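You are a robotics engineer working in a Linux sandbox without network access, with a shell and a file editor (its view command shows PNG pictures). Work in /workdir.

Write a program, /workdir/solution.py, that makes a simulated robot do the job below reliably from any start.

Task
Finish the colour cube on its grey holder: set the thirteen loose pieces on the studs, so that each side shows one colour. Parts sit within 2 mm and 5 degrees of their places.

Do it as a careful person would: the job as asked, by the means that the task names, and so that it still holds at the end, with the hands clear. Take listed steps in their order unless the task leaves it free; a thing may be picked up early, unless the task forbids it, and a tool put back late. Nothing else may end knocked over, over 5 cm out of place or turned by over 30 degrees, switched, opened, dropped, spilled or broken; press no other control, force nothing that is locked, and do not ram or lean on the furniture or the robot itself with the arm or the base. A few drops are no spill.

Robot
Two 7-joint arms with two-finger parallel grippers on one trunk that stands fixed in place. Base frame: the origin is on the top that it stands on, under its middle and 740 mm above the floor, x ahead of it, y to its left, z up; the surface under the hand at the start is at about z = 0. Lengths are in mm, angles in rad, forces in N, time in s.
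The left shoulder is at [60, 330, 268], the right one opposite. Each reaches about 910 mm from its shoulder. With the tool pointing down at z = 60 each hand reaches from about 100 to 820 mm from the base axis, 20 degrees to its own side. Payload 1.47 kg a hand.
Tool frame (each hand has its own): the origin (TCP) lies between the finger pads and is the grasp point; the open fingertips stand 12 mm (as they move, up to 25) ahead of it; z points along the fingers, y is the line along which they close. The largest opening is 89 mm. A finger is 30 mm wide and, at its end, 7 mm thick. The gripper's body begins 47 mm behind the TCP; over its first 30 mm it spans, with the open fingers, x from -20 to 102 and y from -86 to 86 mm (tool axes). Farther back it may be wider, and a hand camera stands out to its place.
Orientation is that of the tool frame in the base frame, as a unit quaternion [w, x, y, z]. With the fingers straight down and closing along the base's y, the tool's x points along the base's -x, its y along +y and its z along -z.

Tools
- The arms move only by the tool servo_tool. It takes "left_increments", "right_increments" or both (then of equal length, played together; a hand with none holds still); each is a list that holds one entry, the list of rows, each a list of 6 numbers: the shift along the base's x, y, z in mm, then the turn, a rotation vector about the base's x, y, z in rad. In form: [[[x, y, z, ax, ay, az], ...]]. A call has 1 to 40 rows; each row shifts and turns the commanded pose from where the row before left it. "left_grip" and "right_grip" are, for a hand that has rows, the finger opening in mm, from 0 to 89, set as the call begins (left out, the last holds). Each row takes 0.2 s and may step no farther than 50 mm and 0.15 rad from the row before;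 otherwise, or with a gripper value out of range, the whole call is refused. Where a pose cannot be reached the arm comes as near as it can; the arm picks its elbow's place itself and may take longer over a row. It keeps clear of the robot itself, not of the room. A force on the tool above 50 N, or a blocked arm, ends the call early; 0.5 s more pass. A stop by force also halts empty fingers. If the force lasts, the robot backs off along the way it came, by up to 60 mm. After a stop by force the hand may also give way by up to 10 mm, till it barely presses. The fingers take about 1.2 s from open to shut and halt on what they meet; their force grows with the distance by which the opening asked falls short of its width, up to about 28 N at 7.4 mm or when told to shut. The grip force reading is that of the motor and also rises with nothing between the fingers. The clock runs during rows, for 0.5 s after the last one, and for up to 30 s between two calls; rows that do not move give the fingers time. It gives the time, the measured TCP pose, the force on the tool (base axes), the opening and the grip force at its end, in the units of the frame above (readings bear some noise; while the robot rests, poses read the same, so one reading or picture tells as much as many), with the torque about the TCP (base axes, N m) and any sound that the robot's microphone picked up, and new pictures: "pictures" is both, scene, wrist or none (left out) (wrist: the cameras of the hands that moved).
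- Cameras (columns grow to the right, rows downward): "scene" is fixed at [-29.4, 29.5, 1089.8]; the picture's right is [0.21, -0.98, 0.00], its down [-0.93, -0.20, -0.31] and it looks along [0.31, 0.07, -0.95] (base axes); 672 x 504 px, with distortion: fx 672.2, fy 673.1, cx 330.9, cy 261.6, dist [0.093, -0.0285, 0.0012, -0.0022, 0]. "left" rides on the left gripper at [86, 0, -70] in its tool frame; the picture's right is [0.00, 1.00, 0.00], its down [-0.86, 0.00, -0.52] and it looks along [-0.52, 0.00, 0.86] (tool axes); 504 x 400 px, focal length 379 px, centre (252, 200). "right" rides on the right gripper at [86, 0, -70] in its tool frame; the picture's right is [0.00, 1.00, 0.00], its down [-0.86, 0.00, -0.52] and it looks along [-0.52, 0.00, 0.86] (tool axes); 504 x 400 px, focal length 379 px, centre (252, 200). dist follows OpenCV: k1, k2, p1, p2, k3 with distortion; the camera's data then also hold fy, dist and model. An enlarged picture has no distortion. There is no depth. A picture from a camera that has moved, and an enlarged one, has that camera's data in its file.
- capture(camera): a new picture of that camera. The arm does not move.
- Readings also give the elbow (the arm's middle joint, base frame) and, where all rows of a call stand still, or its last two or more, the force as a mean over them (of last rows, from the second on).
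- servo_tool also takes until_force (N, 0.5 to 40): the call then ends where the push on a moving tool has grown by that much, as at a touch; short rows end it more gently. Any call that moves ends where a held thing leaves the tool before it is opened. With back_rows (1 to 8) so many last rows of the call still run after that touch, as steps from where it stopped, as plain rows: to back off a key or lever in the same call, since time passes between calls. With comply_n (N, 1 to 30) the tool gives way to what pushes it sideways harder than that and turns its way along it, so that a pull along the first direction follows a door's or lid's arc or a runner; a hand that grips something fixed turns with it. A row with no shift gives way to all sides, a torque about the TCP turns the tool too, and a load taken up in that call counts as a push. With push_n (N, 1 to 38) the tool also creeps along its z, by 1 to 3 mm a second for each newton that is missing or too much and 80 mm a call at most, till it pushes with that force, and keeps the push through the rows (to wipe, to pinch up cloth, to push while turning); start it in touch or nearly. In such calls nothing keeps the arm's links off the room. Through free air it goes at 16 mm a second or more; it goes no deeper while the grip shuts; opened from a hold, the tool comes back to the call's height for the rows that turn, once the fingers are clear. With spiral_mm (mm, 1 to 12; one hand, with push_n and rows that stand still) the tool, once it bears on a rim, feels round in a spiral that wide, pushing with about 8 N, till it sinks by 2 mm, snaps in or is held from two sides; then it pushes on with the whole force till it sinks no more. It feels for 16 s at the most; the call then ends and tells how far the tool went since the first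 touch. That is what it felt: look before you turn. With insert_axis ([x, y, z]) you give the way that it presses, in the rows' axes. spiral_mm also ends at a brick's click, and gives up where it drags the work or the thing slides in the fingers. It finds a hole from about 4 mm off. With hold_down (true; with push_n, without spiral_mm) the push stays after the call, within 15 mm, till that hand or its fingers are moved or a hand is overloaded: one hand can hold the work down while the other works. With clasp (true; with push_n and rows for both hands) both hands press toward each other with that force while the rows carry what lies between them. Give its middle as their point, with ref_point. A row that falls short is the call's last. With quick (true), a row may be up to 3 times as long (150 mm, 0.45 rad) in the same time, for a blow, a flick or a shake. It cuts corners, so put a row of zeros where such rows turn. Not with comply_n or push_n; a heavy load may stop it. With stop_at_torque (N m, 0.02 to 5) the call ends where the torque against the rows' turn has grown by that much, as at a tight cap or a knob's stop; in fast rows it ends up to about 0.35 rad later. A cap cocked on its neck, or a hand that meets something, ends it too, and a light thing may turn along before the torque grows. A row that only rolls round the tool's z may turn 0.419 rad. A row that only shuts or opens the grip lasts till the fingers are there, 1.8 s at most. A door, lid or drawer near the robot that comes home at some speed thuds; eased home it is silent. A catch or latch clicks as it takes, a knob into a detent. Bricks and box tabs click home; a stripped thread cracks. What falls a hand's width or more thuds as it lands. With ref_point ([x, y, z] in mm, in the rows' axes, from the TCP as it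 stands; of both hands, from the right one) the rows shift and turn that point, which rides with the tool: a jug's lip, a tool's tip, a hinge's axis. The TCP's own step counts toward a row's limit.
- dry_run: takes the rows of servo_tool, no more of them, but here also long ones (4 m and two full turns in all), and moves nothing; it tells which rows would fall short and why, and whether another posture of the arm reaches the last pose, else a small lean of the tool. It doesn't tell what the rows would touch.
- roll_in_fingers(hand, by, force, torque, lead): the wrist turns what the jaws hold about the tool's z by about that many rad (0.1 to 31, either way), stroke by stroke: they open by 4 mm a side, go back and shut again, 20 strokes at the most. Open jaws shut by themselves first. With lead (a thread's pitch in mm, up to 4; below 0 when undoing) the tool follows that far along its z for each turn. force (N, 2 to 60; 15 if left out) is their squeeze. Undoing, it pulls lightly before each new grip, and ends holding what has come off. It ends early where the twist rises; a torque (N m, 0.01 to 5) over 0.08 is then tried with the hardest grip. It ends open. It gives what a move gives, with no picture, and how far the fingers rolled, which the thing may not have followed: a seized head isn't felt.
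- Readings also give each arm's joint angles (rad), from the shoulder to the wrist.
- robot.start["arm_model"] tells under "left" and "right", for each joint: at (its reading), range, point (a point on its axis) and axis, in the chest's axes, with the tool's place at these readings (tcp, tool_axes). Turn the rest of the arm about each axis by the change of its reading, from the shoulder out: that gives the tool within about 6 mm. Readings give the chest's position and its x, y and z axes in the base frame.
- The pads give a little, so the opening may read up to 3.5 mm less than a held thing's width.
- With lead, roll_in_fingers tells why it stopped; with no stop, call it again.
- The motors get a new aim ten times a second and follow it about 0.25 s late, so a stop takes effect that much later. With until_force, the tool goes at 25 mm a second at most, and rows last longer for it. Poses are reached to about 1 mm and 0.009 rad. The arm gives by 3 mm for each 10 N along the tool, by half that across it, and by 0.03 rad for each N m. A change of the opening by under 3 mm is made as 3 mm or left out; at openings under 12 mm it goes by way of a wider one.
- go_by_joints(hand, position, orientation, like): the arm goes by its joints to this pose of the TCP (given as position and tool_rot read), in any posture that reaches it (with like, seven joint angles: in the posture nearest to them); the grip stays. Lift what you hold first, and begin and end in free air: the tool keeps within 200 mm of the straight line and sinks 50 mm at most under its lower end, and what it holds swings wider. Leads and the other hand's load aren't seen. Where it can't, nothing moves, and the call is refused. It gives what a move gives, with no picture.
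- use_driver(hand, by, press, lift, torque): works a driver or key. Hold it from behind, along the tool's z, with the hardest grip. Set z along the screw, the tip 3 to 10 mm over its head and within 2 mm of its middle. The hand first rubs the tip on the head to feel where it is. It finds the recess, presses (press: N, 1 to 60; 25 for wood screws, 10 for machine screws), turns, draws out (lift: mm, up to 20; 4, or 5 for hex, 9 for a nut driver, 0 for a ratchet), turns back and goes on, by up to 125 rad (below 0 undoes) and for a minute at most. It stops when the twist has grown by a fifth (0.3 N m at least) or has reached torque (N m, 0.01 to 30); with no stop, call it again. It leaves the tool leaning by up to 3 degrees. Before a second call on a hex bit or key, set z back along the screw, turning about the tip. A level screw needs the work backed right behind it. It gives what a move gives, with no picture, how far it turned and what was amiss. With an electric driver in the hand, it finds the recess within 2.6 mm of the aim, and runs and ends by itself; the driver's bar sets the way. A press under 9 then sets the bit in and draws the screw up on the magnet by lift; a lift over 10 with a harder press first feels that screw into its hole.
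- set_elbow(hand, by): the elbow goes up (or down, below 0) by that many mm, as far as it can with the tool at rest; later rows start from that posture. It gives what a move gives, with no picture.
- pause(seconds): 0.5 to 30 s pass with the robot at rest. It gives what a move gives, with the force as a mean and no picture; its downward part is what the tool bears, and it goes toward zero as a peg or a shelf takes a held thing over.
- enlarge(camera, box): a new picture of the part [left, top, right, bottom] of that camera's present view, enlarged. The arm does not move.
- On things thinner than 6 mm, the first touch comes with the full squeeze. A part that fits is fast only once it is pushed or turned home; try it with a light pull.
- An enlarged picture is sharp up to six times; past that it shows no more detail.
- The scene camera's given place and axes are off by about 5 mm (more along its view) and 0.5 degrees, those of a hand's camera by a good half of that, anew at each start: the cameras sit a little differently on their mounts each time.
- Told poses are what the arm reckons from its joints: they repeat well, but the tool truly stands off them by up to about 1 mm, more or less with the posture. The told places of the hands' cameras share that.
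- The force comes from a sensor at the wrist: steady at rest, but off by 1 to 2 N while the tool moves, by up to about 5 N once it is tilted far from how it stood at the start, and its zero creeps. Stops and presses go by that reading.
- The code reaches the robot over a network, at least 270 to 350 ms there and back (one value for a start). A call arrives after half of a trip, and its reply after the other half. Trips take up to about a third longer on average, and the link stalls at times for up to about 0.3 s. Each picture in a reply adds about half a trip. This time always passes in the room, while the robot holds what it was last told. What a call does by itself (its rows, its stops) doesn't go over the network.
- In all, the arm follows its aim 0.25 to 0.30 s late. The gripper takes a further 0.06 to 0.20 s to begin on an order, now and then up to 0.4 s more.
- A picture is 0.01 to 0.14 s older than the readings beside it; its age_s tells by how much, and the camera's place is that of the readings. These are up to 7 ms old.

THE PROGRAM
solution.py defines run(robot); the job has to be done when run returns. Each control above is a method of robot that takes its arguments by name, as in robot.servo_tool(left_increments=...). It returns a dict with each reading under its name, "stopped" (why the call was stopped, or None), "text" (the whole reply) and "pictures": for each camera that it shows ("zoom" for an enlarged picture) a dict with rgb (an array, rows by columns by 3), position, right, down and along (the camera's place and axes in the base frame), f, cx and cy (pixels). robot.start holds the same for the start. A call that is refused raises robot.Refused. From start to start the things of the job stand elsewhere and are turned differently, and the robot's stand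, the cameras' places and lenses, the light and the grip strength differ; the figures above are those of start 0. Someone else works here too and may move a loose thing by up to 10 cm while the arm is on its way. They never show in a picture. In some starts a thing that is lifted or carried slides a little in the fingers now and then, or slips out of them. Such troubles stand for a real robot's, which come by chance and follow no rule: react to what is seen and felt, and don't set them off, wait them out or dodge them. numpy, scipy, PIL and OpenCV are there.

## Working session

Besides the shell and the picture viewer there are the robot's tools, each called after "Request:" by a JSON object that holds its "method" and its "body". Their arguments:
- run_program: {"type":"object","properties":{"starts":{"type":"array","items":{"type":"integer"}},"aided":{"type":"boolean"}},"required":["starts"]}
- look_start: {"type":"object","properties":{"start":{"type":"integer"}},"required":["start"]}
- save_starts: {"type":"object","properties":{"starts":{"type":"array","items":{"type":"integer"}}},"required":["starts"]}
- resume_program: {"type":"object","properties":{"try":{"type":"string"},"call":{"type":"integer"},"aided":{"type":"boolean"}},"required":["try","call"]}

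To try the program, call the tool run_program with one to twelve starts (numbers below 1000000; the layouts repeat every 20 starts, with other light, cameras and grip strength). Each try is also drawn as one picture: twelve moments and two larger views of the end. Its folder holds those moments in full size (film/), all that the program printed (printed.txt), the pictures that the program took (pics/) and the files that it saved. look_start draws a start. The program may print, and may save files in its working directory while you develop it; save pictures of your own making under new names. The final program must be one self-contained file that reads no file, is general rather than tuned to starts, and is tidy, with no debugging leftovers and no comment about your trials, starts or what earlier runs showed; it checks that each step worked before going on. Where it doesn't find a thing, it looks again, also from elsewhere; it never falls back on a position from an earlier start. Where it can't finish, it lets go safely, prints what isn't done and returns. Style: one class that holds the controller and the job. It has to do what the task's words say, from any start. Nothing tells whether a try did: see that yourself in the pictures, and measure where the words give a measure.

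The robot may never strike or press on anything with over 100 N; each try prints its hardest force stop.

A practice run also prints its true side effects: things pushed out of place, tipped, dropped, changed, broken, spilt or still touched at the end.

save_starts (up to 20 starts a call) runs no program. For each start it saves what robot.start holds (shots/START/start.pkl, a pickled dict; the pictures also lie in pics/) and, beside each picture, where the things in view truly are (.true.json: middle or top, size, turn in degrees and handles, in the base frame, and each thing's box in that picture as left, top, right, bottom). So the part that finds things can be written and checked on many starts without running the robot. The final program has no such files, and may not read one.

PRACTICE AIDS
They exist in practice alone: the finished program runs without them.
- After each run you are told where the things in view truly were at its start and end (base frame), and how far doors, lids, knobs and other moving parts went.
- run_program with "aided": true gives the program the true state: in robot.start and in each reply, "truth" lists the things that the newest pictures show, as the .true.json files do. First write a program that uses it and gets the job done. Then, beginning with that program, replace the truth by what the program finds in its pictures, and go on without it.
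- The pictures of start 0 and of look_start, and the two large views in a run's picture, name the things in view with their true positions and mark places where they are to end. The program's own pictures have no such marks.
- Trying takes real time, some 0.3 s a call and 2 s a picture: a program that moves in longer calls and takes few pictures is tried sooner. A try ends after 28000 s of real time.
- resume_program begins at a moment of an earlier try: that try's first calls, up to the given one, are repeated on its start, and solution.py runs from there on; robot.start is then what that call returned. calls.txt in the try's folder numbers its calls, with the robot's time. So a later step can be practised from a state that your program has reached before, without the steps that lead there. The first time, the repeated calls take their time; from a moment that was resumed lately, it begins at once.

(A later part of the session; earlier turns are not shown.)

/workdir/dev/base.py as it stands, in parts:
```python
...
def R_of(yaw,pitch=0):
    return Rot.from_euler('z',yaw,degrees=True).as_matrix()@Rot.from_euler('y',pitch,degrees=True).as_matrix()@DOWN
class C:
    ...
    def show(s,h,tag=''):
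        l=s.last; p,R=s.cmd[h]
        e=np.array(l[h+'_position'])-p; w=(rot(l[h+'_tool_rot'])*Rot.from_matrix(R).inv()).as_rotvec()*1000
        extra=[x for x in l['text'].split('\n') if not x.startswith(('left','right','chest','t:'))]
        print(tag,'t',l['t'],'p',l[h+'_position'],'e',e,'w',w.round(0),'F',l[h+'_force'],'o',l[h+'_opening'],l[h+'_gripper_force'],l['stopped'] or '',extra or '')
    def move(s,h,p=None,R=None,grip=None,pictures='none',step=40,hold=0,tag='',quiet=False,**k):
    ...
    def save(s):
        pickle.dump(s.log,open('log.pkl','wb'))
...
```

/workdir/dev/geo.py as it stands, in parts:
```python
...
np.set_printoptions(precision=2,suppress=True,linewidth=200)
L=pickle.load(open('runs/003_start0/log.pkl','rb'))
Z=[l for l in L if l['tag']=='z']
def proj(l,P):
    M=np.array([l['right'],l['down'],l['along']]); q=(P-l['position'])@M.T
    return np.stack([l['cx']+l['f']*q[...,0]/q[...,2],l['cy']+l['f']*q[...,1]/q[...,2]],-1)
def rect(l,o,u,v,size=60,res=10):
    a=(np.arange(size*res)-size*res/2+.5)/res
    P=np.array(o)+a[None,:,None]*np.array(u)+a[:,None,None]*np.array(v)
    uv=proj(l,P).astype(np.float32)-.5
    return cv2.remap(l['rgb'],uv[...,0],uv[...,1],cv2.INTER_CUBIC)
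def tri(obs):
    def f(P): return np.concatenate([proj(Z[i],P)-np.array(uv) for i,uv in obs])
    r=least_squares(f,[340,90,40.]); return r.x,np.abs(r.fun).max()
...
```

```bash
cd /workdir; cat > dev/geo2.py <<'EOF'
from geo import *
def corr(l,e):
    M=np.array([l['right'],l['down'],l['along']]); M2=Rot.from_rotvec(e[3:6]/1000).as_matrix()@M
    return dict(l,position=l['position']+e[:3]@M,right=M2[0],down=M2[1],along=M2[2])
O=[[(0,(54,142)),(1,(545-504,114)),(5,(1437-1008,567-400))],[(0,(447,139)),(1,(958-504,113)),(5,(1052-1008,569-400))],
[(0,(250,256)),(1,(754-504,298)),(2,(1240-1008,279)),(3,(216,661-400)),(4,(725-504,700-400)),(5,(1240-1008,682-400))],
[(0,(249,99)),(1,(753-504,167)),(2,(1164-1008,158))],[(0,(249,63)),(1,(752-504,92)),(2,(1151-1008,118))],[(3,(214,511-400)),(4,(717-504,573-400)),(2,(1338-1008,169))]]
def f(x):
    return np.concatenate([proj(corr(Z[i],x[:6]),x[6+3*k:9+3*k])-np.array(uv) for k,o in enumerate(O) for i,uv in o]+[x[:3]/2,x[3:6]/4])
r=least_squares(f,np.r_[np.zeros(6),np.concatenate([tri(o)[0] for o in O])]); print(r.x[:6],r.x[6:].reshape(-1,3),np.abs(r.fun).max())
e=r.x[:6]
# edge fit
names='x y yaw z0 pitch h half s r'.split()
def outline(s,r,n=7):
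    t=np.linspace(-1,1,n)*(s-r); a=np.radians([22,45,68])
    P=np.r_[np.c_[np.full(n,s),t],np.c_[s-r+r*np.cos(a),s-r+r*np.sin(a)]]; N=np.r_[np.tile([1,0],(n,1)),np.c_[np.cos(a),np.sin(a)]]
    J=np.array([[0,1],[-1,0]]); 
    return np.concatenate([P@np.linalg.matrix_power(J,k) for k in range(4)]),np.concatenate([N@np.linalg.matrix_power(J,k) for k in range(4)])
def model(g):
    x,y,yaw,z0,pitch,h,half,s,r=g; P2,N2=outline(s,r); out=[]
    for k in range(4):
        a=np.radians(yaw+90*k); n=np.array([np.cos(a),np.sin(a),0]); u=np.array([-n[1],n[0],0]); z=np.array([0,0,1.])
        for i,j in ((-1,0),(0,0),(1,0),(0,1)):
            c=np.array([x,y,z0+h*j])+n*(pitch+half)+u*i*pitch
            out.append((c+P2[:,:1]*u+P2[:,1:]*z,N2[:,:1]*u+N2[:,1:]*z,np.tile(n,(len(P2),1))))
    return [np.concatenate(a) for a in zip(*out)]
g=np.array([338.8,88,0,34,24.3,24,12.3,10.2,3.5]); g[:2]=r.x[12:14]; g[3]=r.x[20]
X=np.r_[e,g,np.zeros(3*len(Z))]
for it,span in enumerate((6,4,3,2.5,2.5)):
    obs=[]
    for i,l in enumerate(Z):
        c=corr(l,X[:6]); c['position']=c['position']+X[15+3*i:18+3*i]
        P,N,F=model(X[6:15]); d=c['position']-P; d/=np.linalg.norm(d,axis=1)[:,None]
        vis=np.where((d*F).sum(1)>.25)[0]
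        uv=proj(c,P[vis]); T=np.cross(N,F)[vis]; t=proj(c,P[vis]+.1*T)-uv; n=np.c_[t[:,1],-t[:,0]]; n/=np.linalg.norm(n,axis=1)[:,None]
        n*=np.sign(((proj(c,P[vis]+.1*N[vis])-uv)*n).sum(1))[:,None]
        s=np.arange(-span,span+.01,.25); S=uv[:,None]+s[None,:,None]*n[:,None]
        img=cv2.GaussianBlur(l['rgb'].min(2).astype(np.float32),(0,0),.7)
        V=map_coordinates(img,[S[...,1]-.5,S[...,0]-.5],order=3); G=V[:,2:]-V[:,:-2]; k=G.argmax(1); ok=(G.max(1)>3)&(k>0)&(k<G.shape[1]-1)
        obs.append((vis[ok],(uv+s[k+1][:,None]*n)[ok],n[ok]))
    def f(X):
        P=model(X[6:15])[0]; out=[X[:3]/2,X[3:6]/4,X[15:]/.1]
        for i,(l,(v,q,n)) in enumerate(zip(Z,obs)):
            c=corr(l,X[:6]); c['position']=c['position']+X[15+3*i:18+3*i]
            out.append(((proj(c,P[v])-q)*n).sum(1))
        return np.concatenate(out)
    r=least_squares(f,X,loss='soft_l1',f_scale=.5); X=r.x
    print(X[:6],dict(zip(names,X[6:15].round(2).tolist())),np.std(r.fun),len(r.fun))
print(X[15:].reshape(-1,3))
cs=[]
for i,l in enumerate(Z):
    c=corr(l,X[:6]); c['position']=c['position']+X[15+3*i:18+3*i]; cs.append(c)
pickle.dump((cs,X),open('dev/geo.pkl','wb'))
x,y,yaw,z0,pitch,h,half=X[6:13]; a=np.radians(yaw); u=np.array([np.cos(a),np.sin(a),0]); v=np.array([-u[1],u[0],0])
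def grid(im,size,res):
    im=np.ascontiguousarray(im[...,::-1]); im=cv2.convertScaleAbs(im,alpha=1.4)
    for k in range(-size//2//5*5,size//2+1,5):
        p=int((k+size/2)*res); cv2.line(im,(p,0),(p,12 if k%10 else 25),(0,255,255),1); cv2.line(im,(0,p),(12 if k%10 else 25,p),(0,255,255),1)
    return im
top=z0+1.5*h
ims=[grid(rect(cs[7],[x,y,top],u,v,80,6),80,6),grid(rect(cs[7],[x,y,top+8],u,v,80,6),80,6),grid(rect(cs[0],[x,y,z0-h/2],u,v,120,4),120,4)]
cv2.imwrite('view/a.png',np.hstack(ims))
EOF
PYTHONPATH=dev python3 dev/geo2.py
```

```text
Traceback (most recent call last):
  File "/workdir/dev/geo2.py", line 1, in <module>
    from geo import *
  File "/workdir/dev/geo.py", line 1, in <module>
    import pickle,cv2,numpy as np
ModuleNotFoundError: No module named 'cv2'
```

View /workdir/view/a.png

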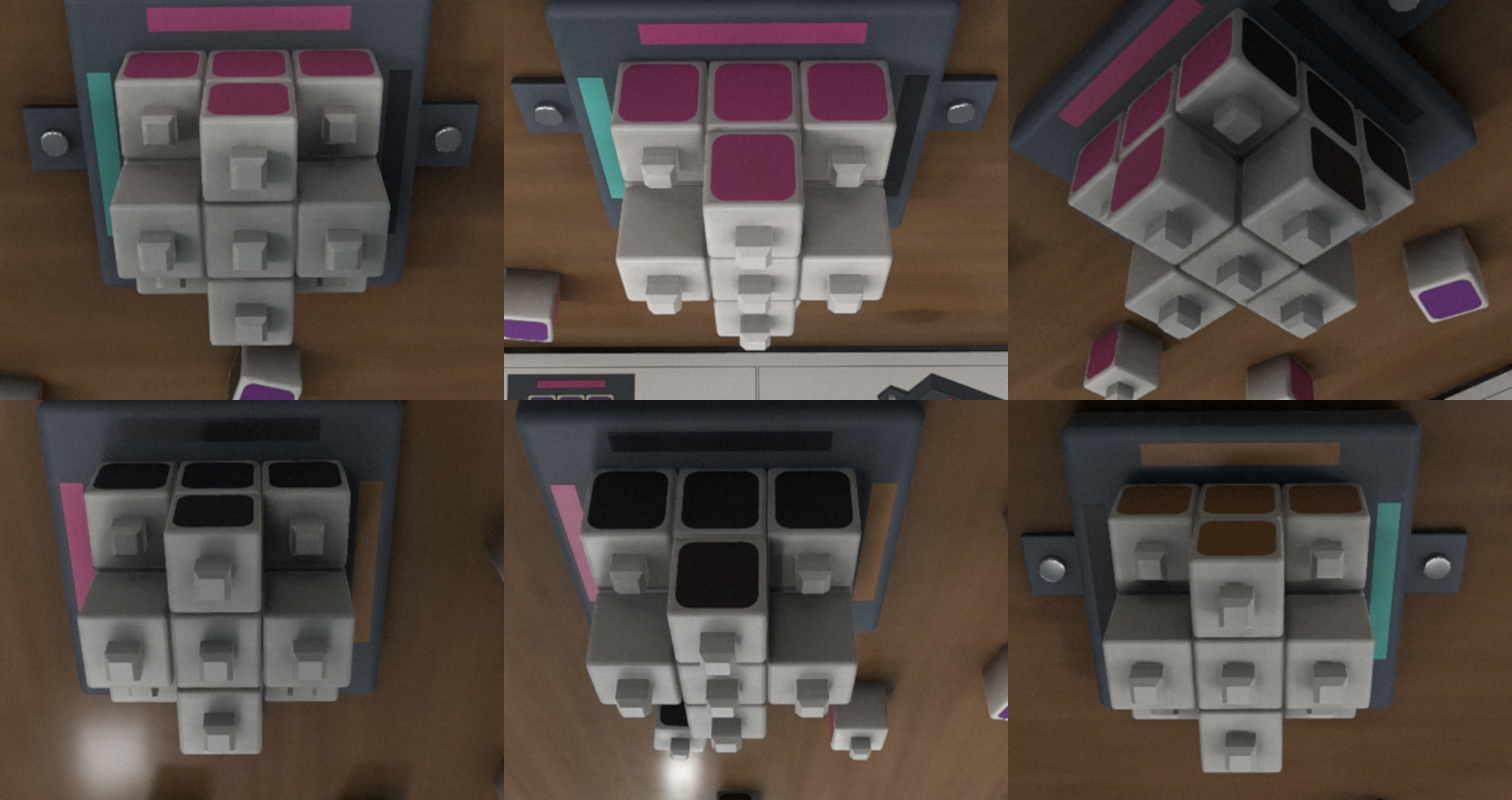

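```bash
cd /workdir; python3 dev/geo2.py
```

```text
[ 2.71  0.67  0.05 -3.   -1.53 -1.63] [[339.16  23.47  10.  ]
 [338.48 155.05  10.33]
 [339.48  89.62  75.06]
 [308.43  90.01  51.81]
 [303.78  88.92  33.96]
 [338.7  125.85  58.71]] 6.935510754998603
[ 2.94 -0.57  0.02 -6.12 -0.09  1.61] {'x': 338.89, 'y': 89.76, 'yaw': 0.55, 'z0': 31.83, 'pitch': 24.7, 'h': 24.78, 'half': 12.07, 's': 10.17, 'r': 4.17} 0.5118347466917874 1101
[ 2.85 -0.86  0.01 -5.02 -0.57  1.92] {'x': 338.87, 'y': 89.77, 'yaw': 0.57, 'z0': 31.77, 'pitch': 24.71, 'h': 24.77, 'half': 12.06, 's': 10.19, 'r': 4.08} 0.3020574875273183 1150
[ 2.83 -0.81  0.01 -5.2  -0.63  2.11] {'x': 338.87, 'y': 89.77, 'yaw': 0.58, 'z0': 31.79, 'pitch': 24.71, 'h': 24.78, 'half': 12.06, 's': 10.19, 'r': 4.05} 0.303101768036586 1150
[ 2.81 -0.86  0.01 -5.03 -0.73  2.2 ] {'x': 338.87, 'y': 89.77, 'yaw': 0.59, 'z0': 31.77, 'pitch': 24.71, 'h': 24.77, 'half': 12.06, 's': 10.19, 'r': 4.06} 0.3011594923461101 1150
[ 2.86 -0.85  0.01 -5.02 -0.52  2.05] {'x': 338.87, 'y': 89.77, 'yaw': 0.57, 'z0': 31.78, 'pitch': 24.71, 'h': 24.77, 'half': 12.06, 's': 10.19, 'r': 4.06} 0.30219629870519327 1150
[[-0.02  0.38 -0.01]
 [ 0.4  -0.02  0.01]
 [-0.07  0.    0.08]
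 [ 0.07 -0.15  0.03]
 [-0.14  0.03 -0.08]
 [ 0.02 -0.01 -0.03]
 [-0.    0.   -0.  ]
 [-0.    0.    0.  ]]
```

View /workdir/view/a.png

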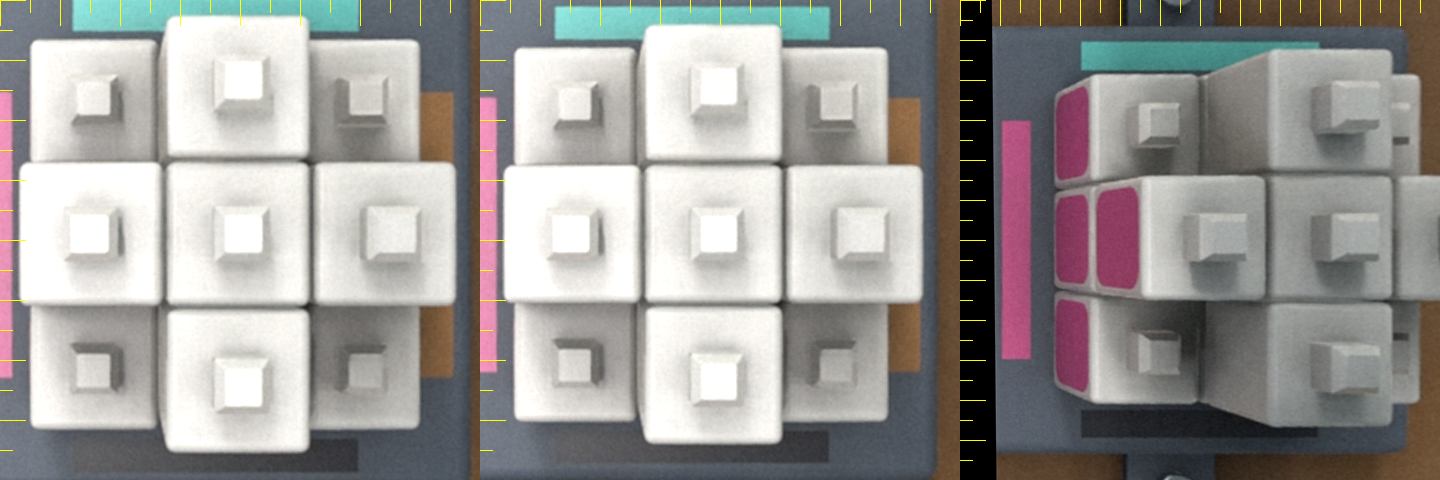

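```bash
cd /workdir; sed -i "s/l\['stopped'\] or '',extra or ''/(l['stopped'] or '')[:40],[x[:150] for x in extra if not x.startswith('stopped')] or ''/" dev/base.py; cat dev/base.py > solution.py; cat >> solution.py <<'EOF'
def run(robot):
    c=C(robot); h='right'
    T=robot.start['truth']
    c.move('left',[330,400,360],R_of(0),quiet=True)
    cube=np.array([338.9,89.8]); cy=0.57; Rc=Rot.from_euler('z',cy,degrees=True).as_matrix()[:2,:2]
    for k,cell,off,depth in ((0,(1,1),(0,0),7),(2,(-1,1),(-1.2,1.2),7),(4,(0,0),(0.8,-0.8),10)):
        t=T[k]; p=np.array(t['centre'][:2]); rel=t['yaw']+90
        g=(rel+45)%90-45
        if k==4: rel=g
        c.move(h,[*p,130],R_of(g),grip=45,quiet=True)
        zg=24.6-depth+25.4
        c.move(h,[*p,zg+30],hold=2,pictures='wrist',tag='pre')
        c.move(h,[*p,zg],step=10,hold=2,tag='down')
        c.move(h,grip=10,hold=4,tag='grip')
        c.move(h,[*p,150],step=20,hold=2,pictures='wrist',tag='lift')
        q=cube+Rc@(np.array(cell)*24.65+off)
        seat=(44.2 if k<4 else 68.9)+zg
        c.move(h,[*q,150],R_of(g-rel+cy),quiet=True)
        if k<4:
            o=np.array(cell)*2.
            c.move(h,[*(q+o),seat+30],hold=2,pictures='wrist',tag='above')
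            c.move(h,[*(q+o),seat+12],step=3,until_force=3,tag='in')
            c.move(h,[*q,seat+12],step=1,hold=2,tag='side',pictures='wrist')
        else:
            c.move(h,[*q,seat+12],hold=2,pictures='wrist',tag='above')
        print('seat',seat)
        c.move(h,[*q,seat-3],step=1,until_force=3,tag='touch',pictures='wrist')
        c.move(h,grip=27,hold=4,tag='open',pictures='wrist')
        r=c.move(h,[*q,150],step=10,hold=2,pictures='wrist',tag='up')
        print([x for x in r['truth'] if x['centre'][2]>20 and 'piece' in x['name']])
        c.move(h,[*q,seat+25],grip=0,hold=4,quiet=True)
        c.move(h,[*q,seat-3],step=1,until_force=15,tag='press')
        r=c.move(h,[*q,150],step=10,hold=2,pictures='wrist',tag='up')
        print([x for x in r['truth'] if x['centre'][2]>20 and 'piece' in x['name']])
    c.save()
EOF
cat > dev/sheet.py <<'EOF'
import pickle,sys,cv2,numpy as np
L=pickle.load(open(sys.argv[1]+'/log.pkl','rb')); idx=eval(sys.argv[2]) if len(sys.argv)>2 else range(len(L))
cols=int(sys.argv[3]) if len(sys.argv)>3 else 4
box=eval(sys.argv[4]) if len(sys.argv)>4 else (0,0,504,400)
w=1500//cols; ims=[]
for i in idx:
    im=np.ascontiguousarray(L[i]['rgb'][box[1]:box[3],box[0]:box[2],::-1]); im=cv2.resize(im,(w,w*im.shape[0]//im.shape[1]),interpolation=cv2.INTER_AREA if w<im.shape[1] else cv2.INTER_CUBIC)
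    im=cv2.convertScaleAbs(im,alpha=1.3); cv2.putText(im,f"{i} {L[i].get('tag','')}",(3,14),0,.5,(0,255,255),1); ims.append(im)
while len(ims)%cols: ims.append(0*ims[0])
cv2.imwrite('view/a.png',np.vstack([np.hstack(ims[k:k+cols]) for k in range(0,len(ims),cols)]))
EOF
```

```text
(no output)
```

Request:
{"method": "run_program", "body": {"starts": [0], "aided": true}}

```text
start 0: the program ran to its end; ended at 106 s after 44 calls; force stops 0; side effects: none; picture: runs/004_start0/film.png
truly, at the start (base frame, mm): studded piece middle [311.0, -48.0, 17.0], turned -98.0 degrees; studded piece middle [191.0, 179.0, 17.0], turned -126.0 degrees; studded piece middle [395.0, -46.0, 17.0], turned -90.0 degrees; studded piece middle [199.0, 258.0, 17.0], turned -97.0 degrees; plain piece middle [158.0, -17.0, 12.0], turned 147.0 degrees; edge piece middle [314.0, 409.0, 12.0], turned 108.0 degrees; edge piece middle [367.0, 215.0, 12.0], turned -174.0 degrees; edge piece middle [445.0, 94.0, 12.0], turned 74.0 degrees; edge piece middle [278.0, 484.0, 12.0], turned 1.0 degrees; corner piece middle [333.0, -193.0, 12.0], turned -87.0 degrees; corner piece middle [206.0, 37.0, 12.0], turned 26.0 degrees; corner piece middle [523.0, -196.0, 12.0], turned -1.0 degrees; corner piece middle [463.0, -14.0, 12.0], turned 169.0 degrees; cube leaflet middle [633.0, 90.0, 133.0], turned -90.0 degrees; tennis ball middle [513.0, 383.0, 33.0], turned 62.0 degrees
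truly, at the end (base frame, mm): studded piece middle [364.0, 115.0, 59.0], turned -90.0 degrees; studded piece middle [191.0, 179.0, 17.0], turned -126.0 degrees; studded piece middle [314.0, 115.0, 59.0], turned -90.0 degrees; studded piece middle [199.0, 258.0, 17.0], turned -97.0 degrees; plain piece middle [339.0, 90.0, 80.0], turned 180.0 degrees; edge piece middle [314.0, 409.0, 12.0], turned 108.0 degrees; edge piece middle [367.0, 215.0, 12.0], turned -174.0 degrees; edge piece middle [445.0, 94.0, 12.0], turned 74.0 degrees; edge piece middle [278.0, 484.0, 12.0], turned 1.0 degrees; corner piece middle [333.0, -193.0, 12.0], turned -87.0 degrees; corner piece middle [206.0, 37.0, 12.0], turned 26.0 degrees; corner piece middle [523.0, -196.0, 12.0], turned -1.0 degrees; corner piece middle [463.0, -14.0, 12.0], turned 169.0 degrees; cube leaflet middle [633.0, 90.0, 133.0], turned -90.0 degrees; tennis ball middle [513.0, 383.0, 33.0], turned 62.0 degrees
76.0]}]
press t 71.7 p [313.1, 115.5, 100.6] e [ 0.31  0.11 16.4 ] w [ 6. -4. -0.] F [0.1, 0.1, 1.0] o 0.0 21.6 stopped in row 21 (right hand): the forc 
up t 74.0 p [312.1, 114.9, 149.8] e [-0.69 -0.49 -0.2 ] w [-0. -0. -0.] F [0.2, 0.0, 0.1] o 0.0 20.1  
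[{'name': 'studded piece', 'centre': [364.0, 115.0, 59.0], 'size': [24.0, 24.0, 33.0], 'yaw': -90.0, 'tilt': 0, 'foot_top_z': [43.0, 76.0]}, {'name': 'studded piece', 'centre': [314.0, 115.0, 59.0], 'size': [24.0, 24.0, 33.0], 'yaw': -90.0, 'tilt': 0, 'foot_top_z': [43.0, 76.0]}]
pre t 77.9 p [156.8, -17.9, 70.4] e [-1.2 -0.9  0.4] w [-3.  3.  4.] F [0.0, 0.3, 0.4] o 45.3 0.1  
down t 80.0 p [156.8, -18.1, 39.6] e [-1.2 -1.1 -0.4] w [-3.  3.  4.] F [0.2, 0.4, 0.3] o 45.3 0.1  
grip t 82.5 p [156.8, -18.1, 39.7] e [-1.2 -1.1 -0.3] w [-3.  3.  4.] F [-0.1, 0.3, 0.4] o 24.3 27.9  
lift t 84.9 p [157.1, -17.8, 150.4] e [-0.9 -0.8  0.4] w [-4.  1.  2.] F [-0.2, 0.4, 0.2] o 24.3 27.4  
above t 88.8 p [339.1, 88.3, 120.8] e [-0.61 -0.71 -0.1 ] w [-6.  2. -2.] F [-0.1, 0.5, 0.0] o 24.3 27.9  
seat 108.9
touch t 91.8 p [339.1, 89.6, 113.9] e [-0.61  0.59  8.  ] w [-4.  2. -2.] F [0.1, 1.7, 1.0] o 24.3 27.5 stopped in row 10 (right hand): the forc 
open t 93.9 p [339.2, 88.6, 113.8] e [ 0.1 -1.  -0.1] w [-2. -0.  0.] F [-0.4, 0.4, 0.5] o 27.3 0.1  
up t 96.1 p [339.8, 87.8, 149.7] e [ 0.09 -1.21 -0.3 ] w [-2. -0.  0.] F [-0.2, 0.4, 0.2] o 27.3 0.1  
[{'name': 'studded piece', 'centre': [364.0, 115.0, 59.0], 'size': [24.0, 24.0, 33.0], 'yaw': -90.0, 'tilt': 0, 'foot_top_z': [43.0, 76.0]}, {'name': 'studded piece', 'centre': [314.0, 115.0, 59.0], 'size': [24.0, 24.0, 33.0], 'yaw': -90.0, 'tilt': 0, 'foot_top_z': [43.0, 76.0]}, {'name': 'plain piece', 'centre': [339.0, 90.0, 80.0], 'size': [24.0, 24.0, 25.0], 'yaw': 180.0, 'tilt': 0, 'foot_top_z': [68.0, 93.0]}]
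press t 103.9 p [340.0, 88.3, 117.4] e [ 0.29 -0.71 11.5 ] w [-2. -0.  0.] F [0.2, 0.0, 0.9] o 0.0 20.0 stopped in row 25 (right hand): the forc 
up t 106.0 p [339.5, 88.7, 149.6] e [-0.21 -0.31 -0.4 ] w [ 0. -0. -0.] F [0.1, 0.2, 0.0] o 0.0 20.3  
[{'name': 'studded piece', 'centre': [364.0, 115.0, 59.0], 'size': [24.0, 24.0, 33.0], 'yaw': -90.0, 'tilt': 0, 'foot_top_z': [43.0, 76.0]}, {'name': 'studded piece', 'centre': [314.0, 115.0, 59.0], 'size': [24.0, 24.0, 33.0], 'yaw': -90.0, 'tilt': 0, 'foot_top_z': [43.0, 76.0]}, {'name': 'plain piece', 'centre': [339.0, 90.0, 80.0], 'size': [24.0, 24.0, 25.0], 'yaw': 180.0, 'tilt': 0, 'foot_top_z': [68.0, 93.0]}]
```

```bash
cd /workdir; cut -c1-330 runs/004_start0/printed.txt | head -26; python3 dev/sheet.py runs/004_start0 "[0,1,2,3,4,5,6,7,9,10,12,14]" 4
```

```text
pre t 6.5 p [311.3, -48.8, 72.9] e [ 0.3 -0.8 -0.1] w [ 0.  2. -3.] F [0.3, 0.2, 0.4] o 44.4 0.0  
down t 8.6 p [311.4, -48.5, 43.4] e [ 0.4 -0.5  0.4] w [ 0.  2. -3.] F [0.3, 0.2, 0.3] o 44.4 0.0  
grip t 11.4 p [311.4, -48.6, 43.2] e [ 0.4 -0.6  0.2] w [ 0.  2. -3.] F [0.1, 0.1, 0.1] o 24.3 28.2  
lift t 13.9 p [310.9, -48.7, 150.4] e [-0.1 -0.7  0.4] w [ 0.  2. -3.] F [0.1, 0.4, 0.0] o 24.3 27.8  
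above t 17.5 p [365.3, 116.0, 117.0] e [-0.   -0.69 -0.2 ] w [ 0. -4.  0.] F [0.1, 0.2, 0.1] o 24.3 27.5  
in t 19.8 p [365.7, 116.3, 99.3] e [ 0.4  -0.39  0.1 ] w [ 0. -4.  0.] F [0.3, 0.6, 0.3] o 24.3 27.9  
side t 21.6 p [363.9, 115.1, 99.6] e [0.6  0.41 0.4 ] w [2. 0. 0.] F [-0.2, 1.9, 0.1] o 24.3 28.3  
seat 87.2
touch t 24.4 p [363.4, 115.1, 93.8] e [0.1  0.41 9.6 ] w [-0.  0.  0.] F [0.0, 0.8, 1.0] o 24.3 28.1 stopped in row 9 (right hand): the force 
open t 26.4 p [363.5, 114.9, 93.8] e [ 0.1 -0.2  0. ] w [2. 0. 0.] F [-0.5, 2.1, 0.6] o 27.3 0.1  
up t 29.0 p [363.1, 114.3, 150.5] e [-0.2  -0.39  0.5 ] w [-0.  0.  0.] F [0.1, 0.3, 0.0] o 27.3 0.0  
[{'name': 'studded piece', 'centre': [364.0, 115.0, 59.0], 'size': [24.0, 24.0, 33.0], 'yaw': -90.0, 'tilt': 0, 'foot_top_z': [43.0, 76.0]}]
press t 36.0 p [363.7, 114.7, 100.6] e [ 0.4   0.01 16.4 ] w [-0.  0.  0.] F [0.0, -0.3, 1.4] o 0.0 20.0 stopped in row 21 (right hand): the forc 
up t 38.3 p [362.8, 114.2, 150.4] e [-0.5  -0.49  0.4 ] w [-0.  0.  0.] F [0.1, 0.0, 0.3] o 0.0 20.0  
[{'name': 'studded piece', 'centre': [364.0, 115.0, 59.0], 'size': [24.0, 24.0, 33.0], 'yaw': -90.0, 'tilt': 0, 'foot_top_z': [43.0, 76.0]}]
pre t 42.1 p [394.0, -46.2, 72.6] e [-1.  -0.2 -0.4] w [-2.  6. -2.] F [-0.2, 0.5, 0.5] o 44.7 0.1  
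down t 44.1 p [394.3, -46.5, 42.7] e [-0.7 -0.5 -0.3] w [-2.  6. -2.] F [0.1, 0.0, 0.7] o 44.7 0.0  
grip t 46.8 p [394.5, -46.5, 42.8] e [-0.5 -0.5 -0.2] w [ 0.  6. -2.] F [0.2, 0.1, 0.6] o 24.3 27.8  
lift t 49.4 p [394.1, -46.5, 149.7] e [-0.9 -0.5 -0.3] w [-2.  6. -2.] F [0.2, 0.5, 0.0] o 24.3 27.8  
above t 52.9 p [310.7, 117.1, 116.6] e [-0.09 -0.29 -0.6 ] w [-2.  8.  0.] F [-0.3, 0.4, 0.5] o 24.3 28.1  
in t 55.1 p [310.7, 117.3, 98.7] e [-0.09 -0.09 -0.5 ] w [-2.  8.  0.] F [0.2, 0.0, 0.6] o 24.3 28.0  
side t 57.0 p [312.3, 115.9, 99.1] e [-0.49  0.51 -0.1 ] w [ 0. -0.  0.] F [-0.2, 0.2, 0.4] o 24.3 28.0  
seat 87.2
touch t 59.9 p [312.7, 115.8, 93.6] e [-0.09  0.41  9.4 ] w [ 0. -0.  0.] F [-0.1, 0.0, 0.9] o 24.3 27.9 stopped in row 9 (right hand): the force 
open t 61.9 p [312.6, 116.1, 93.6] e [-0.1  0.3  0. ] w [ 2. -2. -0.] F [-0.1, 1.8, 0.3] o 27.3 0.0  
up t 64.6 p [311.9, 114.9, 150.5] e [-0.89 -0.49  0.5 ] w [ 0. -2.  0.] F [-0.1, 0.1, 0.1] o 27.3 0.0  
```

View /workdir/view/a.png

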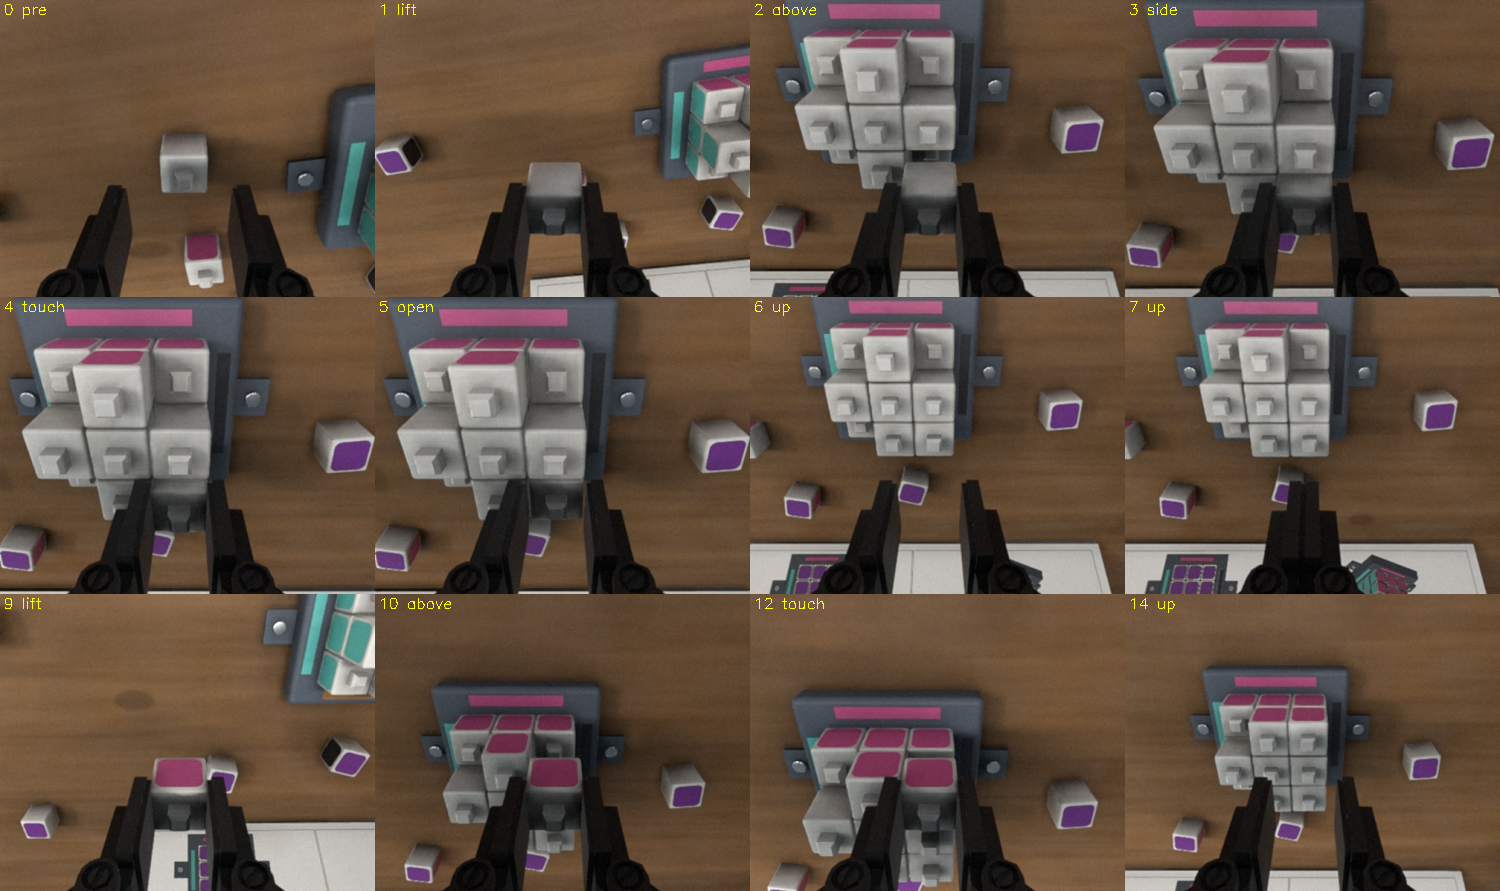

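```bash
cd /workdir; ls -l --time-style=full-iso runs/004_start0 | head -12; cat > dev/lay.py <<'EOF'
import json,pickle,numpy as np,cv2
np.set_printoptions(precision=0,suppress=True)
def truth(i):
    T={}
    for c in ['scene','left','right']:
        for t in json.load(open(f'shots/{i}/pics/000_{c}.true.json'))['things']:
            T[(t['name'],tuple(t['centre']))]=t
    return list(T.values())
if __name__=='__main__':
  ims=[]
  for i in range(20):
    d=pickle.load(open(f'shots/{i}/start.pkl','rb')); T=truth(i)
    P=np.array([t['centre'][:2] for t in T if 'piece' in t['name']]); lf=[t for t in T if 'leaf' in t['name']][0]
    ball=[t['centre'][:2] for t in T if 'ball' in t['name']]
    near=[p.tolist() for p in P if min(np.hypot(*(p-[60,330])),np.hypot(*(p-[60,-330])))<190 or np.hypot(*(p-[20,0]))<150]
    print(i,'near',near,'leafgap',(lf['centre'][0]-96-P[:,0].max()),'ball',np.hypot(*(P-ball[0]).T).min().round() if ball else None,'elbow',d['left_elbow'],d['right_elbow'])
    p=d['pictures']['scene']; xs=np.linspace(900,-200,220); ys=np.linspace(900,-900,360)
    W=np.stack(np.broadcast_arrays(xs[:,None],ys[None,:],0),-1); M=np.array([p['right'],p['down'],p['along']])
    q=(W-p['position'])@M.T
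    uv,_=cv2.projectPoints(q.reshape(-1,3),np.zeros(3),np.zeros(3),np.array([[p['f'],0,p['cx']],[0,p['fy'],p['cy']],[0,0,1]]),p['dist'])
    uv=uv.reshape(220,360,2).astype(np.float32); uv[np.hypot(q[...,0],q[...,1])>.9*q[...,2]]=-1
    im=cv2.remap(p['rgb'][...,::-1].copy(),uv[...,0],uv[...,1],1); im=cv2.convertScaleAbs(im,alpha=1.5)
    for y in (500,600,700): cv2.line(im,((900-y)//5,0),((900-y)//5,220),(0,255,255),1)
    cv2.line(im,(0,20),(360,20),(0,255,255),1); cv2.putText(im,str(i),(330,210),0,.6,(0,255,0),2); ims.append(im)
  cv2.imwrite('view/a.png',np.vstack([np.hstack(ims[k:k+4]) for k in range(0,20,4)]))
EOF
python3 dev/lay.py
```

```text
total 14828
-rw-r--r-- 1 agent agent      913 1970-01-01 00:00:00.000000000 +0000 calls.txt
drwxr-xr-x 2 agent agent     4096 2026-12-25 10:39:11.864910141 +0000 film
-rw-r--r-- 1 agent agent  1225190 1970-01-01 00:00:00.000000000 +0000 film.png
-rw-r--r-- 1 agent agent 13922684 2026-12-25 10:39:04.320909865 +0000 log.pkl
drwxr-xr-x 2 agent agent     4096 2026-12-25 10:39:04.308095833 +0000 pics
-rw-r--r-- 1 agent agent     5461 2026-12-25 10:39:04.312909865 +0000 printed.txt
-rw-r--r-- 1 agent agent     4212 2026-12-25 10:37:32.854341784 +0000 solution.py
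0 near [[199.0, 258.0], [158.0, -17.0]] leafgap 14.0 ball 201.0 elbow [42.1, 510.0, 503.9] [44.8, -367.8, 562.9]
1 near [[175.0, -422.0], [191.0, -291.0]] leafgap 61.0 ball 175.0 elbow [43.0, 378.2, 561.1] [52.0, -489.9, 519.1]
2 near [[201.0, 267.0], [129.0, -90.0], [54.0, 135.0]] leafgap 63.0 ball 158.0 elbow [-5.9, 246.0, 545.9] [162.9, -268.0, 539.9]
3 near [] leafgap 64.0 ball 194.0 elbow [6.0, 404.9, 550.9] [43.0, -409.9, 554.1]
4 near [] leafgap 38.0 ball 107.0 elbow [131.0, 282.0, 552.9] [66.1, -257.8, 557.1]
5 near [[149.0, 47.0]] leafgap 64.0 ball 144.0 elbow [79.9, 467.0, 532.2] [50.0, -354.9, 565.2]
6 near [] leafgap 48.0 ball 93.0 elbow [49.1, 492.0, 518.0] [63.1, -323.2, 565.9]
7 near [[103.0, 25.0]] leafgap 47.0 ball 242.0 elbow [19.0, 379.9, 559.0] [89.0, -420.2, 549.9]
8 near [[145.0, 18.0], [162.0, -269.0]] leafgap 31.0 ball 89.0 elbow [-7.9, 441.1, 536.2] [70.9, -316.0, 564.9]
9 near [[194.0, -336.0], [86.0, -163.0], [78.0, -68.0], [188.0, -242.0]] leafgap 56.0 ball 153.0 elbow [66.9, 315.7, 564.9] [27.9, -213.0, 539.9]
10 near [[126.0, 167.0], [145.0, 62.0], [225.0, -246.0], [231.0, 375.0], [167.0, 268.0]] leafgap 68.0 ball 162.0 elbow [124.9, 544.1, 465.0] [91.1, -392.8, 557.0]
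11 near [[160.0, 31.0], [56.0, 180.0]] leafgap 50.0 ball 113.0 elbow [37.9, 376.0, 560.9] [54.0, -499.0, 512.9]
12 near [[211.0, -233.0], [110.0, -25.0]] leafgap 54.0 ball 126.0 elbow [19.9, 386.9, 557.1] [87.0, -418.0, 551.1]
13 near [[146.0, -215.0]] leafgap 60.0 ball 143.0 elbow [64.9, 380.0, 561.0] [45.2, -402.0, 556.0]
14 near [[76.0, 125.0], [116.0, -15.0], [107.0, 39.0]] leafgap 39.0 ball 99.0 elbow [35.9, 349.0, 564.1] [80.0, -458.9, 535.1]
15 near [[193.0, 214.0], [139.0, 24.0]] leafgap 53.0 ball 155.0 elbow [27.0, 373.1, 561.0] [76.1, -463.1, 534.2]
16 near [[165.0, -284.0], [181.0, 344.0]] leafgap 50.0 ball 197.0 elbow [-13.1, 458.0, 527.0] [54.9, -332.2, 566.0]
17 near [[141.0, -81.0], [217.0, -362.0], [158.0, -231.0]] leafgap 71.0 ball None elbow [35.0, 348.2, 564.0] [52.0, -506.0, 508.0]
18 near [] leafgap 39.0 ball 205.0 elbow [31.0, 374.0, 561.1] [69.0, -457.0, 537.0]
19 near [[236.0, 316.0], [101.0, -175.0]] leafgap 31.0 ball 190.0 elbow [71.0, 509.0, 505.1] [47.1, -383.0, 561.0]
```

View /workdir/view/a.png

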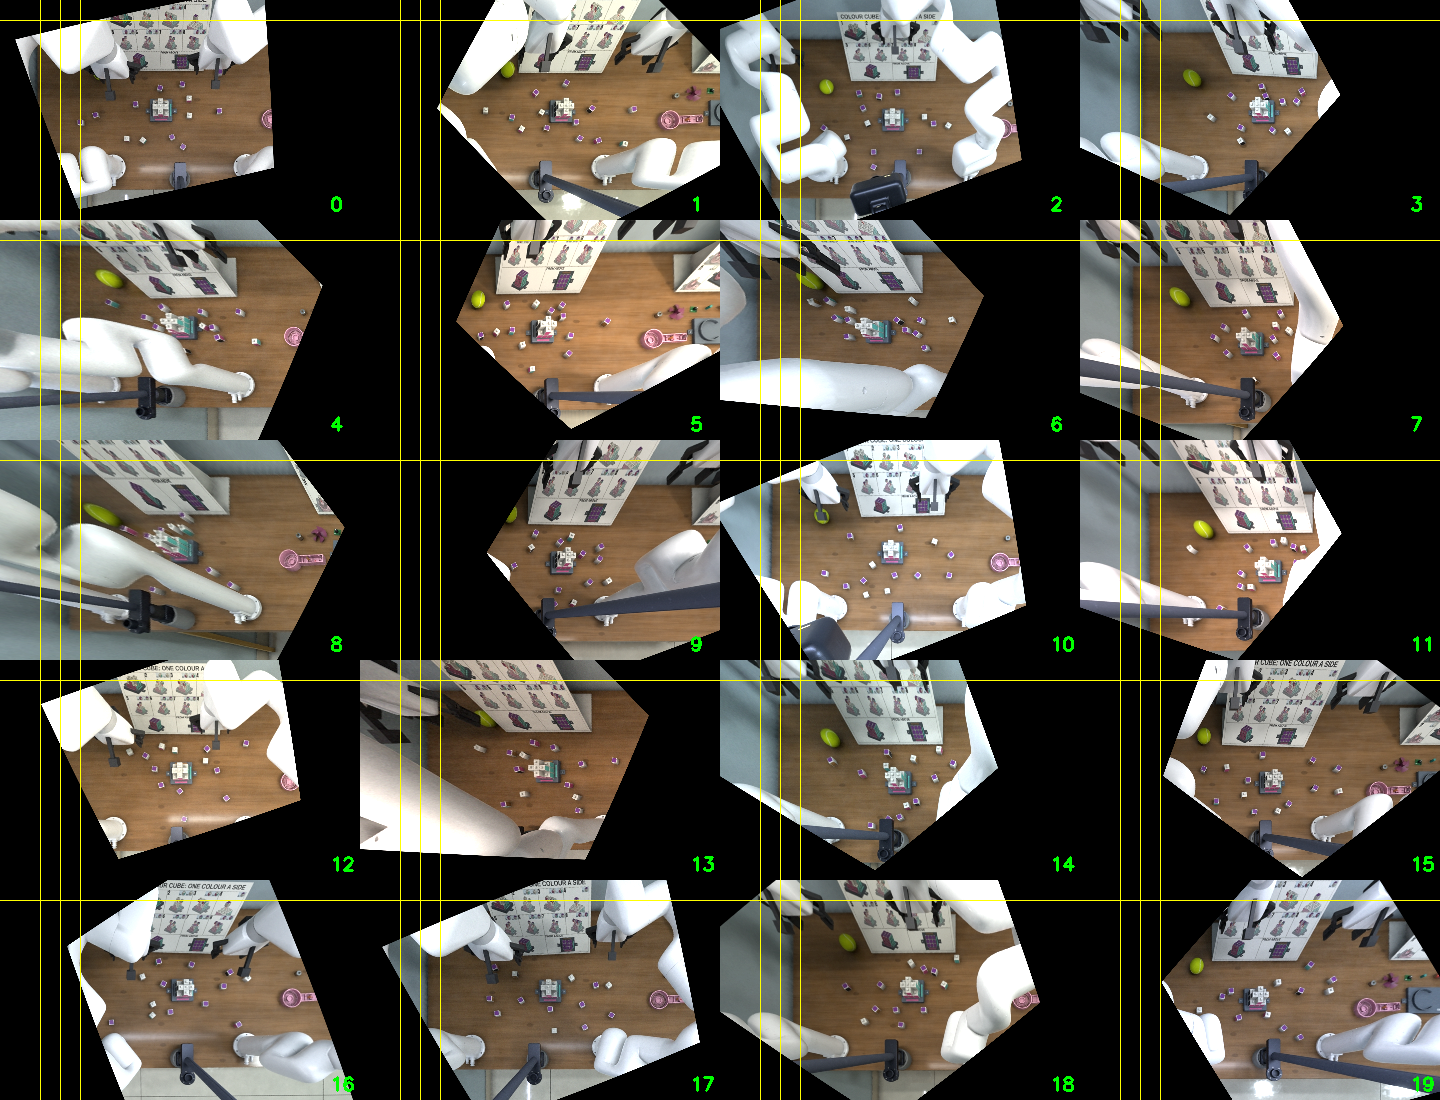

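```bash
cd /workdir; cat dev/base.py > solution.py; cat >> solution.py <<'EOF'
def run(robot):
    c=C(robot)
    T=robot.start['truth']
    def dry(h,way):
        p0,R0=c.cmd[h]; rows=[]
        for p,R in way:
            rows.append(list(np.r_[np.array(p)-p0,Rot.from_matrix(R@R0.T).as_rotvec()])); p0,R0=np.array(p,float),R
        t=time.time(); r=robot.dry_run(**{h+'_increments':[rows]}); r['dt']=time.time()-t
        return r
    c.move('left',[330,170,330],R_of(0))
    h='right'
    c.move(h,[330,-150,300],R_of(0),pictures='wrist')
    r=dry(h,[([300,-100,150],R_of(-20)),([300,-100,43],R_of(-20))]); print({k:v for k,v in r.items() if k!='truth'})
    for p in ([78,-68],[86,-163],[103,25],[194,-336]):
        for yaw in (0,-90,-180):
            r=dry(h,[([250,-100,200],R_of(yaw/2)),([220,-100,150],R_of(yaw)),([*p,150],R_of(yaw)),([*p,43],R_of(yaw))]); print(p,yaw,round(r['dt'],1),r['text'][:600])
    c.move(h,[300,-150,300],R_of(-90),pictures='wrist')
    c.move(h,[260,-120,300],R_of(-180),pictures='wrist')
    c.move(h,[260,-120,300],R_of(-230),pictures='wrist')
    c.move(h,[260,-120,250],R_of(-250,-25),pictures='wrist')
    c.move(h,[300,-150,200],R_of(-270,-45),pictures='wrist')
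    c.move(h,[260,-100,200],R_of(-200,-30),pictures='wrist')
    c.move(h,[330,-100,280],R_of(-270,-55),pictures='wrist')
    c.save()
EOF
```

```text
(no output)
```

Request:
{"method": "run_program", "body": {"starts": [9], "aided": true}}

```text
start 9: the program ran to its end; ended at 23 s after 22 calls; force stops 0; side effects: none; picture: runs/005_start9/film.png
truly, at the start (base frame, mm): studded piece middle [359.0, 45.0, 17.0], turned 36.0 degrees; studded piece middle [194.0, -336.0, 17.0], turned -58.0 degrees; studded piece middle [417.0, -154.0, 17.0], turned 158.0 degrees; studded piece middle [86.0, -163.0, 17.0], turned -118.0 degrees; plain piece middle [364.0, -299.0, 12.0], turned 111.0 degrees; edge piece middle [268.0, 130.0, 12.0], turned 119.0 degrees; edge piece middle [431.0, 23.0, 12.0], turned 62.0 degrees; edge piece middle [302.0, -292.0, 12.0], turned 149.0 degrees; edge piece middle [149.0, -88.0, 12.0], turned -13.0 degrees; corner piece middle [388.0, -98.0, 12.0], turned -140.0 degrees; corner piece middle [78.0, -68.0, 12.0], turned -56.0 degrees; corner piece middle [188.0, -242.0, 12.0], turned 47.0 degrees; corner piece middle [329.0, -209.0, 12.0], turned -124.0 degrees; tennis ball middle [514.0, 151.0, 33.0], turned 118.0 degrees; cube leaflet middle [583.0, -155.0, 133.0], turned -91.0 degrees
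truly, at the end (base frame, mm): studded piece middle [359.0, 45.0, 17.0], turned 36.0 degrees; studded piece middle [417.0, -154.0, 17.0], turned 158.0 degrees; studded piece middle [86.0, -163.0, 17.0], turned -118.0 degrees; plain piece middle [364.0, -299.0, 12.0], turned 111.0 degrees; edge piece middle [268.0, 130.0, 12.0], turned 119.0 degrees; edge piece middle [431.0, 23.0, 12.0], turned 62.0 degrees; edge piece middle [302.0, -292.0, 12.0], turned 149.0 degrees; edge piece middle [149.0, -88.0, 12.0], turned -13.0 degrees; corner piece middle [388.0, -98.0, 12.0], turned -140.0 degrees; corner piece middle [78.0, -68.0, 12.0], turned -56.0 degrees; corner piece middle [188.0, -242.0, 12.0], turned 47.0 degrees; corner piece middle [329.0, -209.0, 12.0], turned -124.0 degrees; tennis ball middle [514.0, 151.0, 33.0], turned 118.0 degrees; cube leaflet middle [583.0, -155.0, 133.0], turned -91.0 degrees
ght hand would fall short: row 1, 2, 3, 4 (row 1: the arm would meet the robot's body; short by 106.0 mm and 0.611 rad; another posture of the arm reaches the last pose)
[86, -163] -180 0.7 right hand would fall short: row 1, 2, 3, 4 (row 1: the arm would meet the robot's body; short by 121.0 mm and 1.396 rad; another posture of the arm reaches the last pose)
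[103, 25] 0 0.3 right hand would fall short: row 1, 2, 3, 4 (row 1: the arm would meet the robot's body; short by 17.0 mm and 0.0 rad; no clear posture reaches the last pose from here; it does with the tool turned by [-0.262, 0.0, 0.0] rad about the base axes)
[103, 25] -90 0.3 right hand would fall short: row 1, 2, 3, 4 (row 1: the arm would meet the robot's body; short by 106.0 mm and 0.611 rad; no clear posture reaches the last pose from here; it does with the tool turned by [0.0, 0.524, 0.0] rad about the base axes)
[103, 25] -180 0.5 right hand would fall short: row 1, 2, 3, 4 (row 1: the arm would meet the robot's body; short by 121.0 mm and 1.396 rad; another posture of the arm reaches the last pose)
[194, -336] 0 0.5 right hand would fall short: row 1, 2, 3, 4 (row 1: the arm would meet the robot's body; short by 17.0 mm and 0.0 rad; no clear posture reaches the last pose from here; it does with the tool turned by [0.0, 0.524, 0.0] rad about the base axes)
[194, -336] -90 0.4 right hand would fall short: row 1, 2, 3, 4 (row 1: the arm would meet the robot's body; short by 106.0 mm and 0.611 rad; no clear posture reaches the last pose from here)
[194, -336] -180 0.4 right hand would fall short: row 1, 2, 3, 4 (row 1: the arm would meet the robot's body; short by 121.0 mm and 1.396 rad; another posture of the arm reaches the last pose)
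 t 11.7 p [326.7, -149.9, 300.2] e [26.7  0.1  0.2] w [  -2.    2. 1376.] F [0.4, 0.0, -0.4] o 88.8 0.0  
 t 12.9 p [326.7, -149.9, 300.2] e [ 66.7 -29.9   0.2] w [  -0.    3. 2947.] F [0.3, 0.0, -0.3] o 88.8 0.1  
 t 14.3 p [326.7, -149.9, 300.2] e [ 66.7 -29.9   0.2] w [   -1.    -2. -2463.] F [0.2, -0.1, -0.3] o 88.8 0.1  
 t 15.6 p [326.1, -149.2, 299.3] e [ 66.1 -29.2  49.3] w [ -404.   354. -2081.] F [-0.1, -0.4, -0.1] o 88.8 0.1  
 t 16.9 p [326.1, -149.2, 299.4] e [26.1  0.8 99.4] w [ -566.   700. -1668.] F [0.0, -0.2, -0.2] o 88.8 0.1  
 t 19.7 p [286.8, -99.4, 299.5] e [26.8  0.6 99.5] w [ -421.  -445. -1790.] F [-0.3, -0.2, -0.4] o 88.8 0.1  
 t 22.8 p [356.4, -99.1, 380.1] e [ 26.4   0.9 100.1] w [ -560.   976. -1525.] F [0.0, -0.5, -0.3] o 88.8 0.0
```

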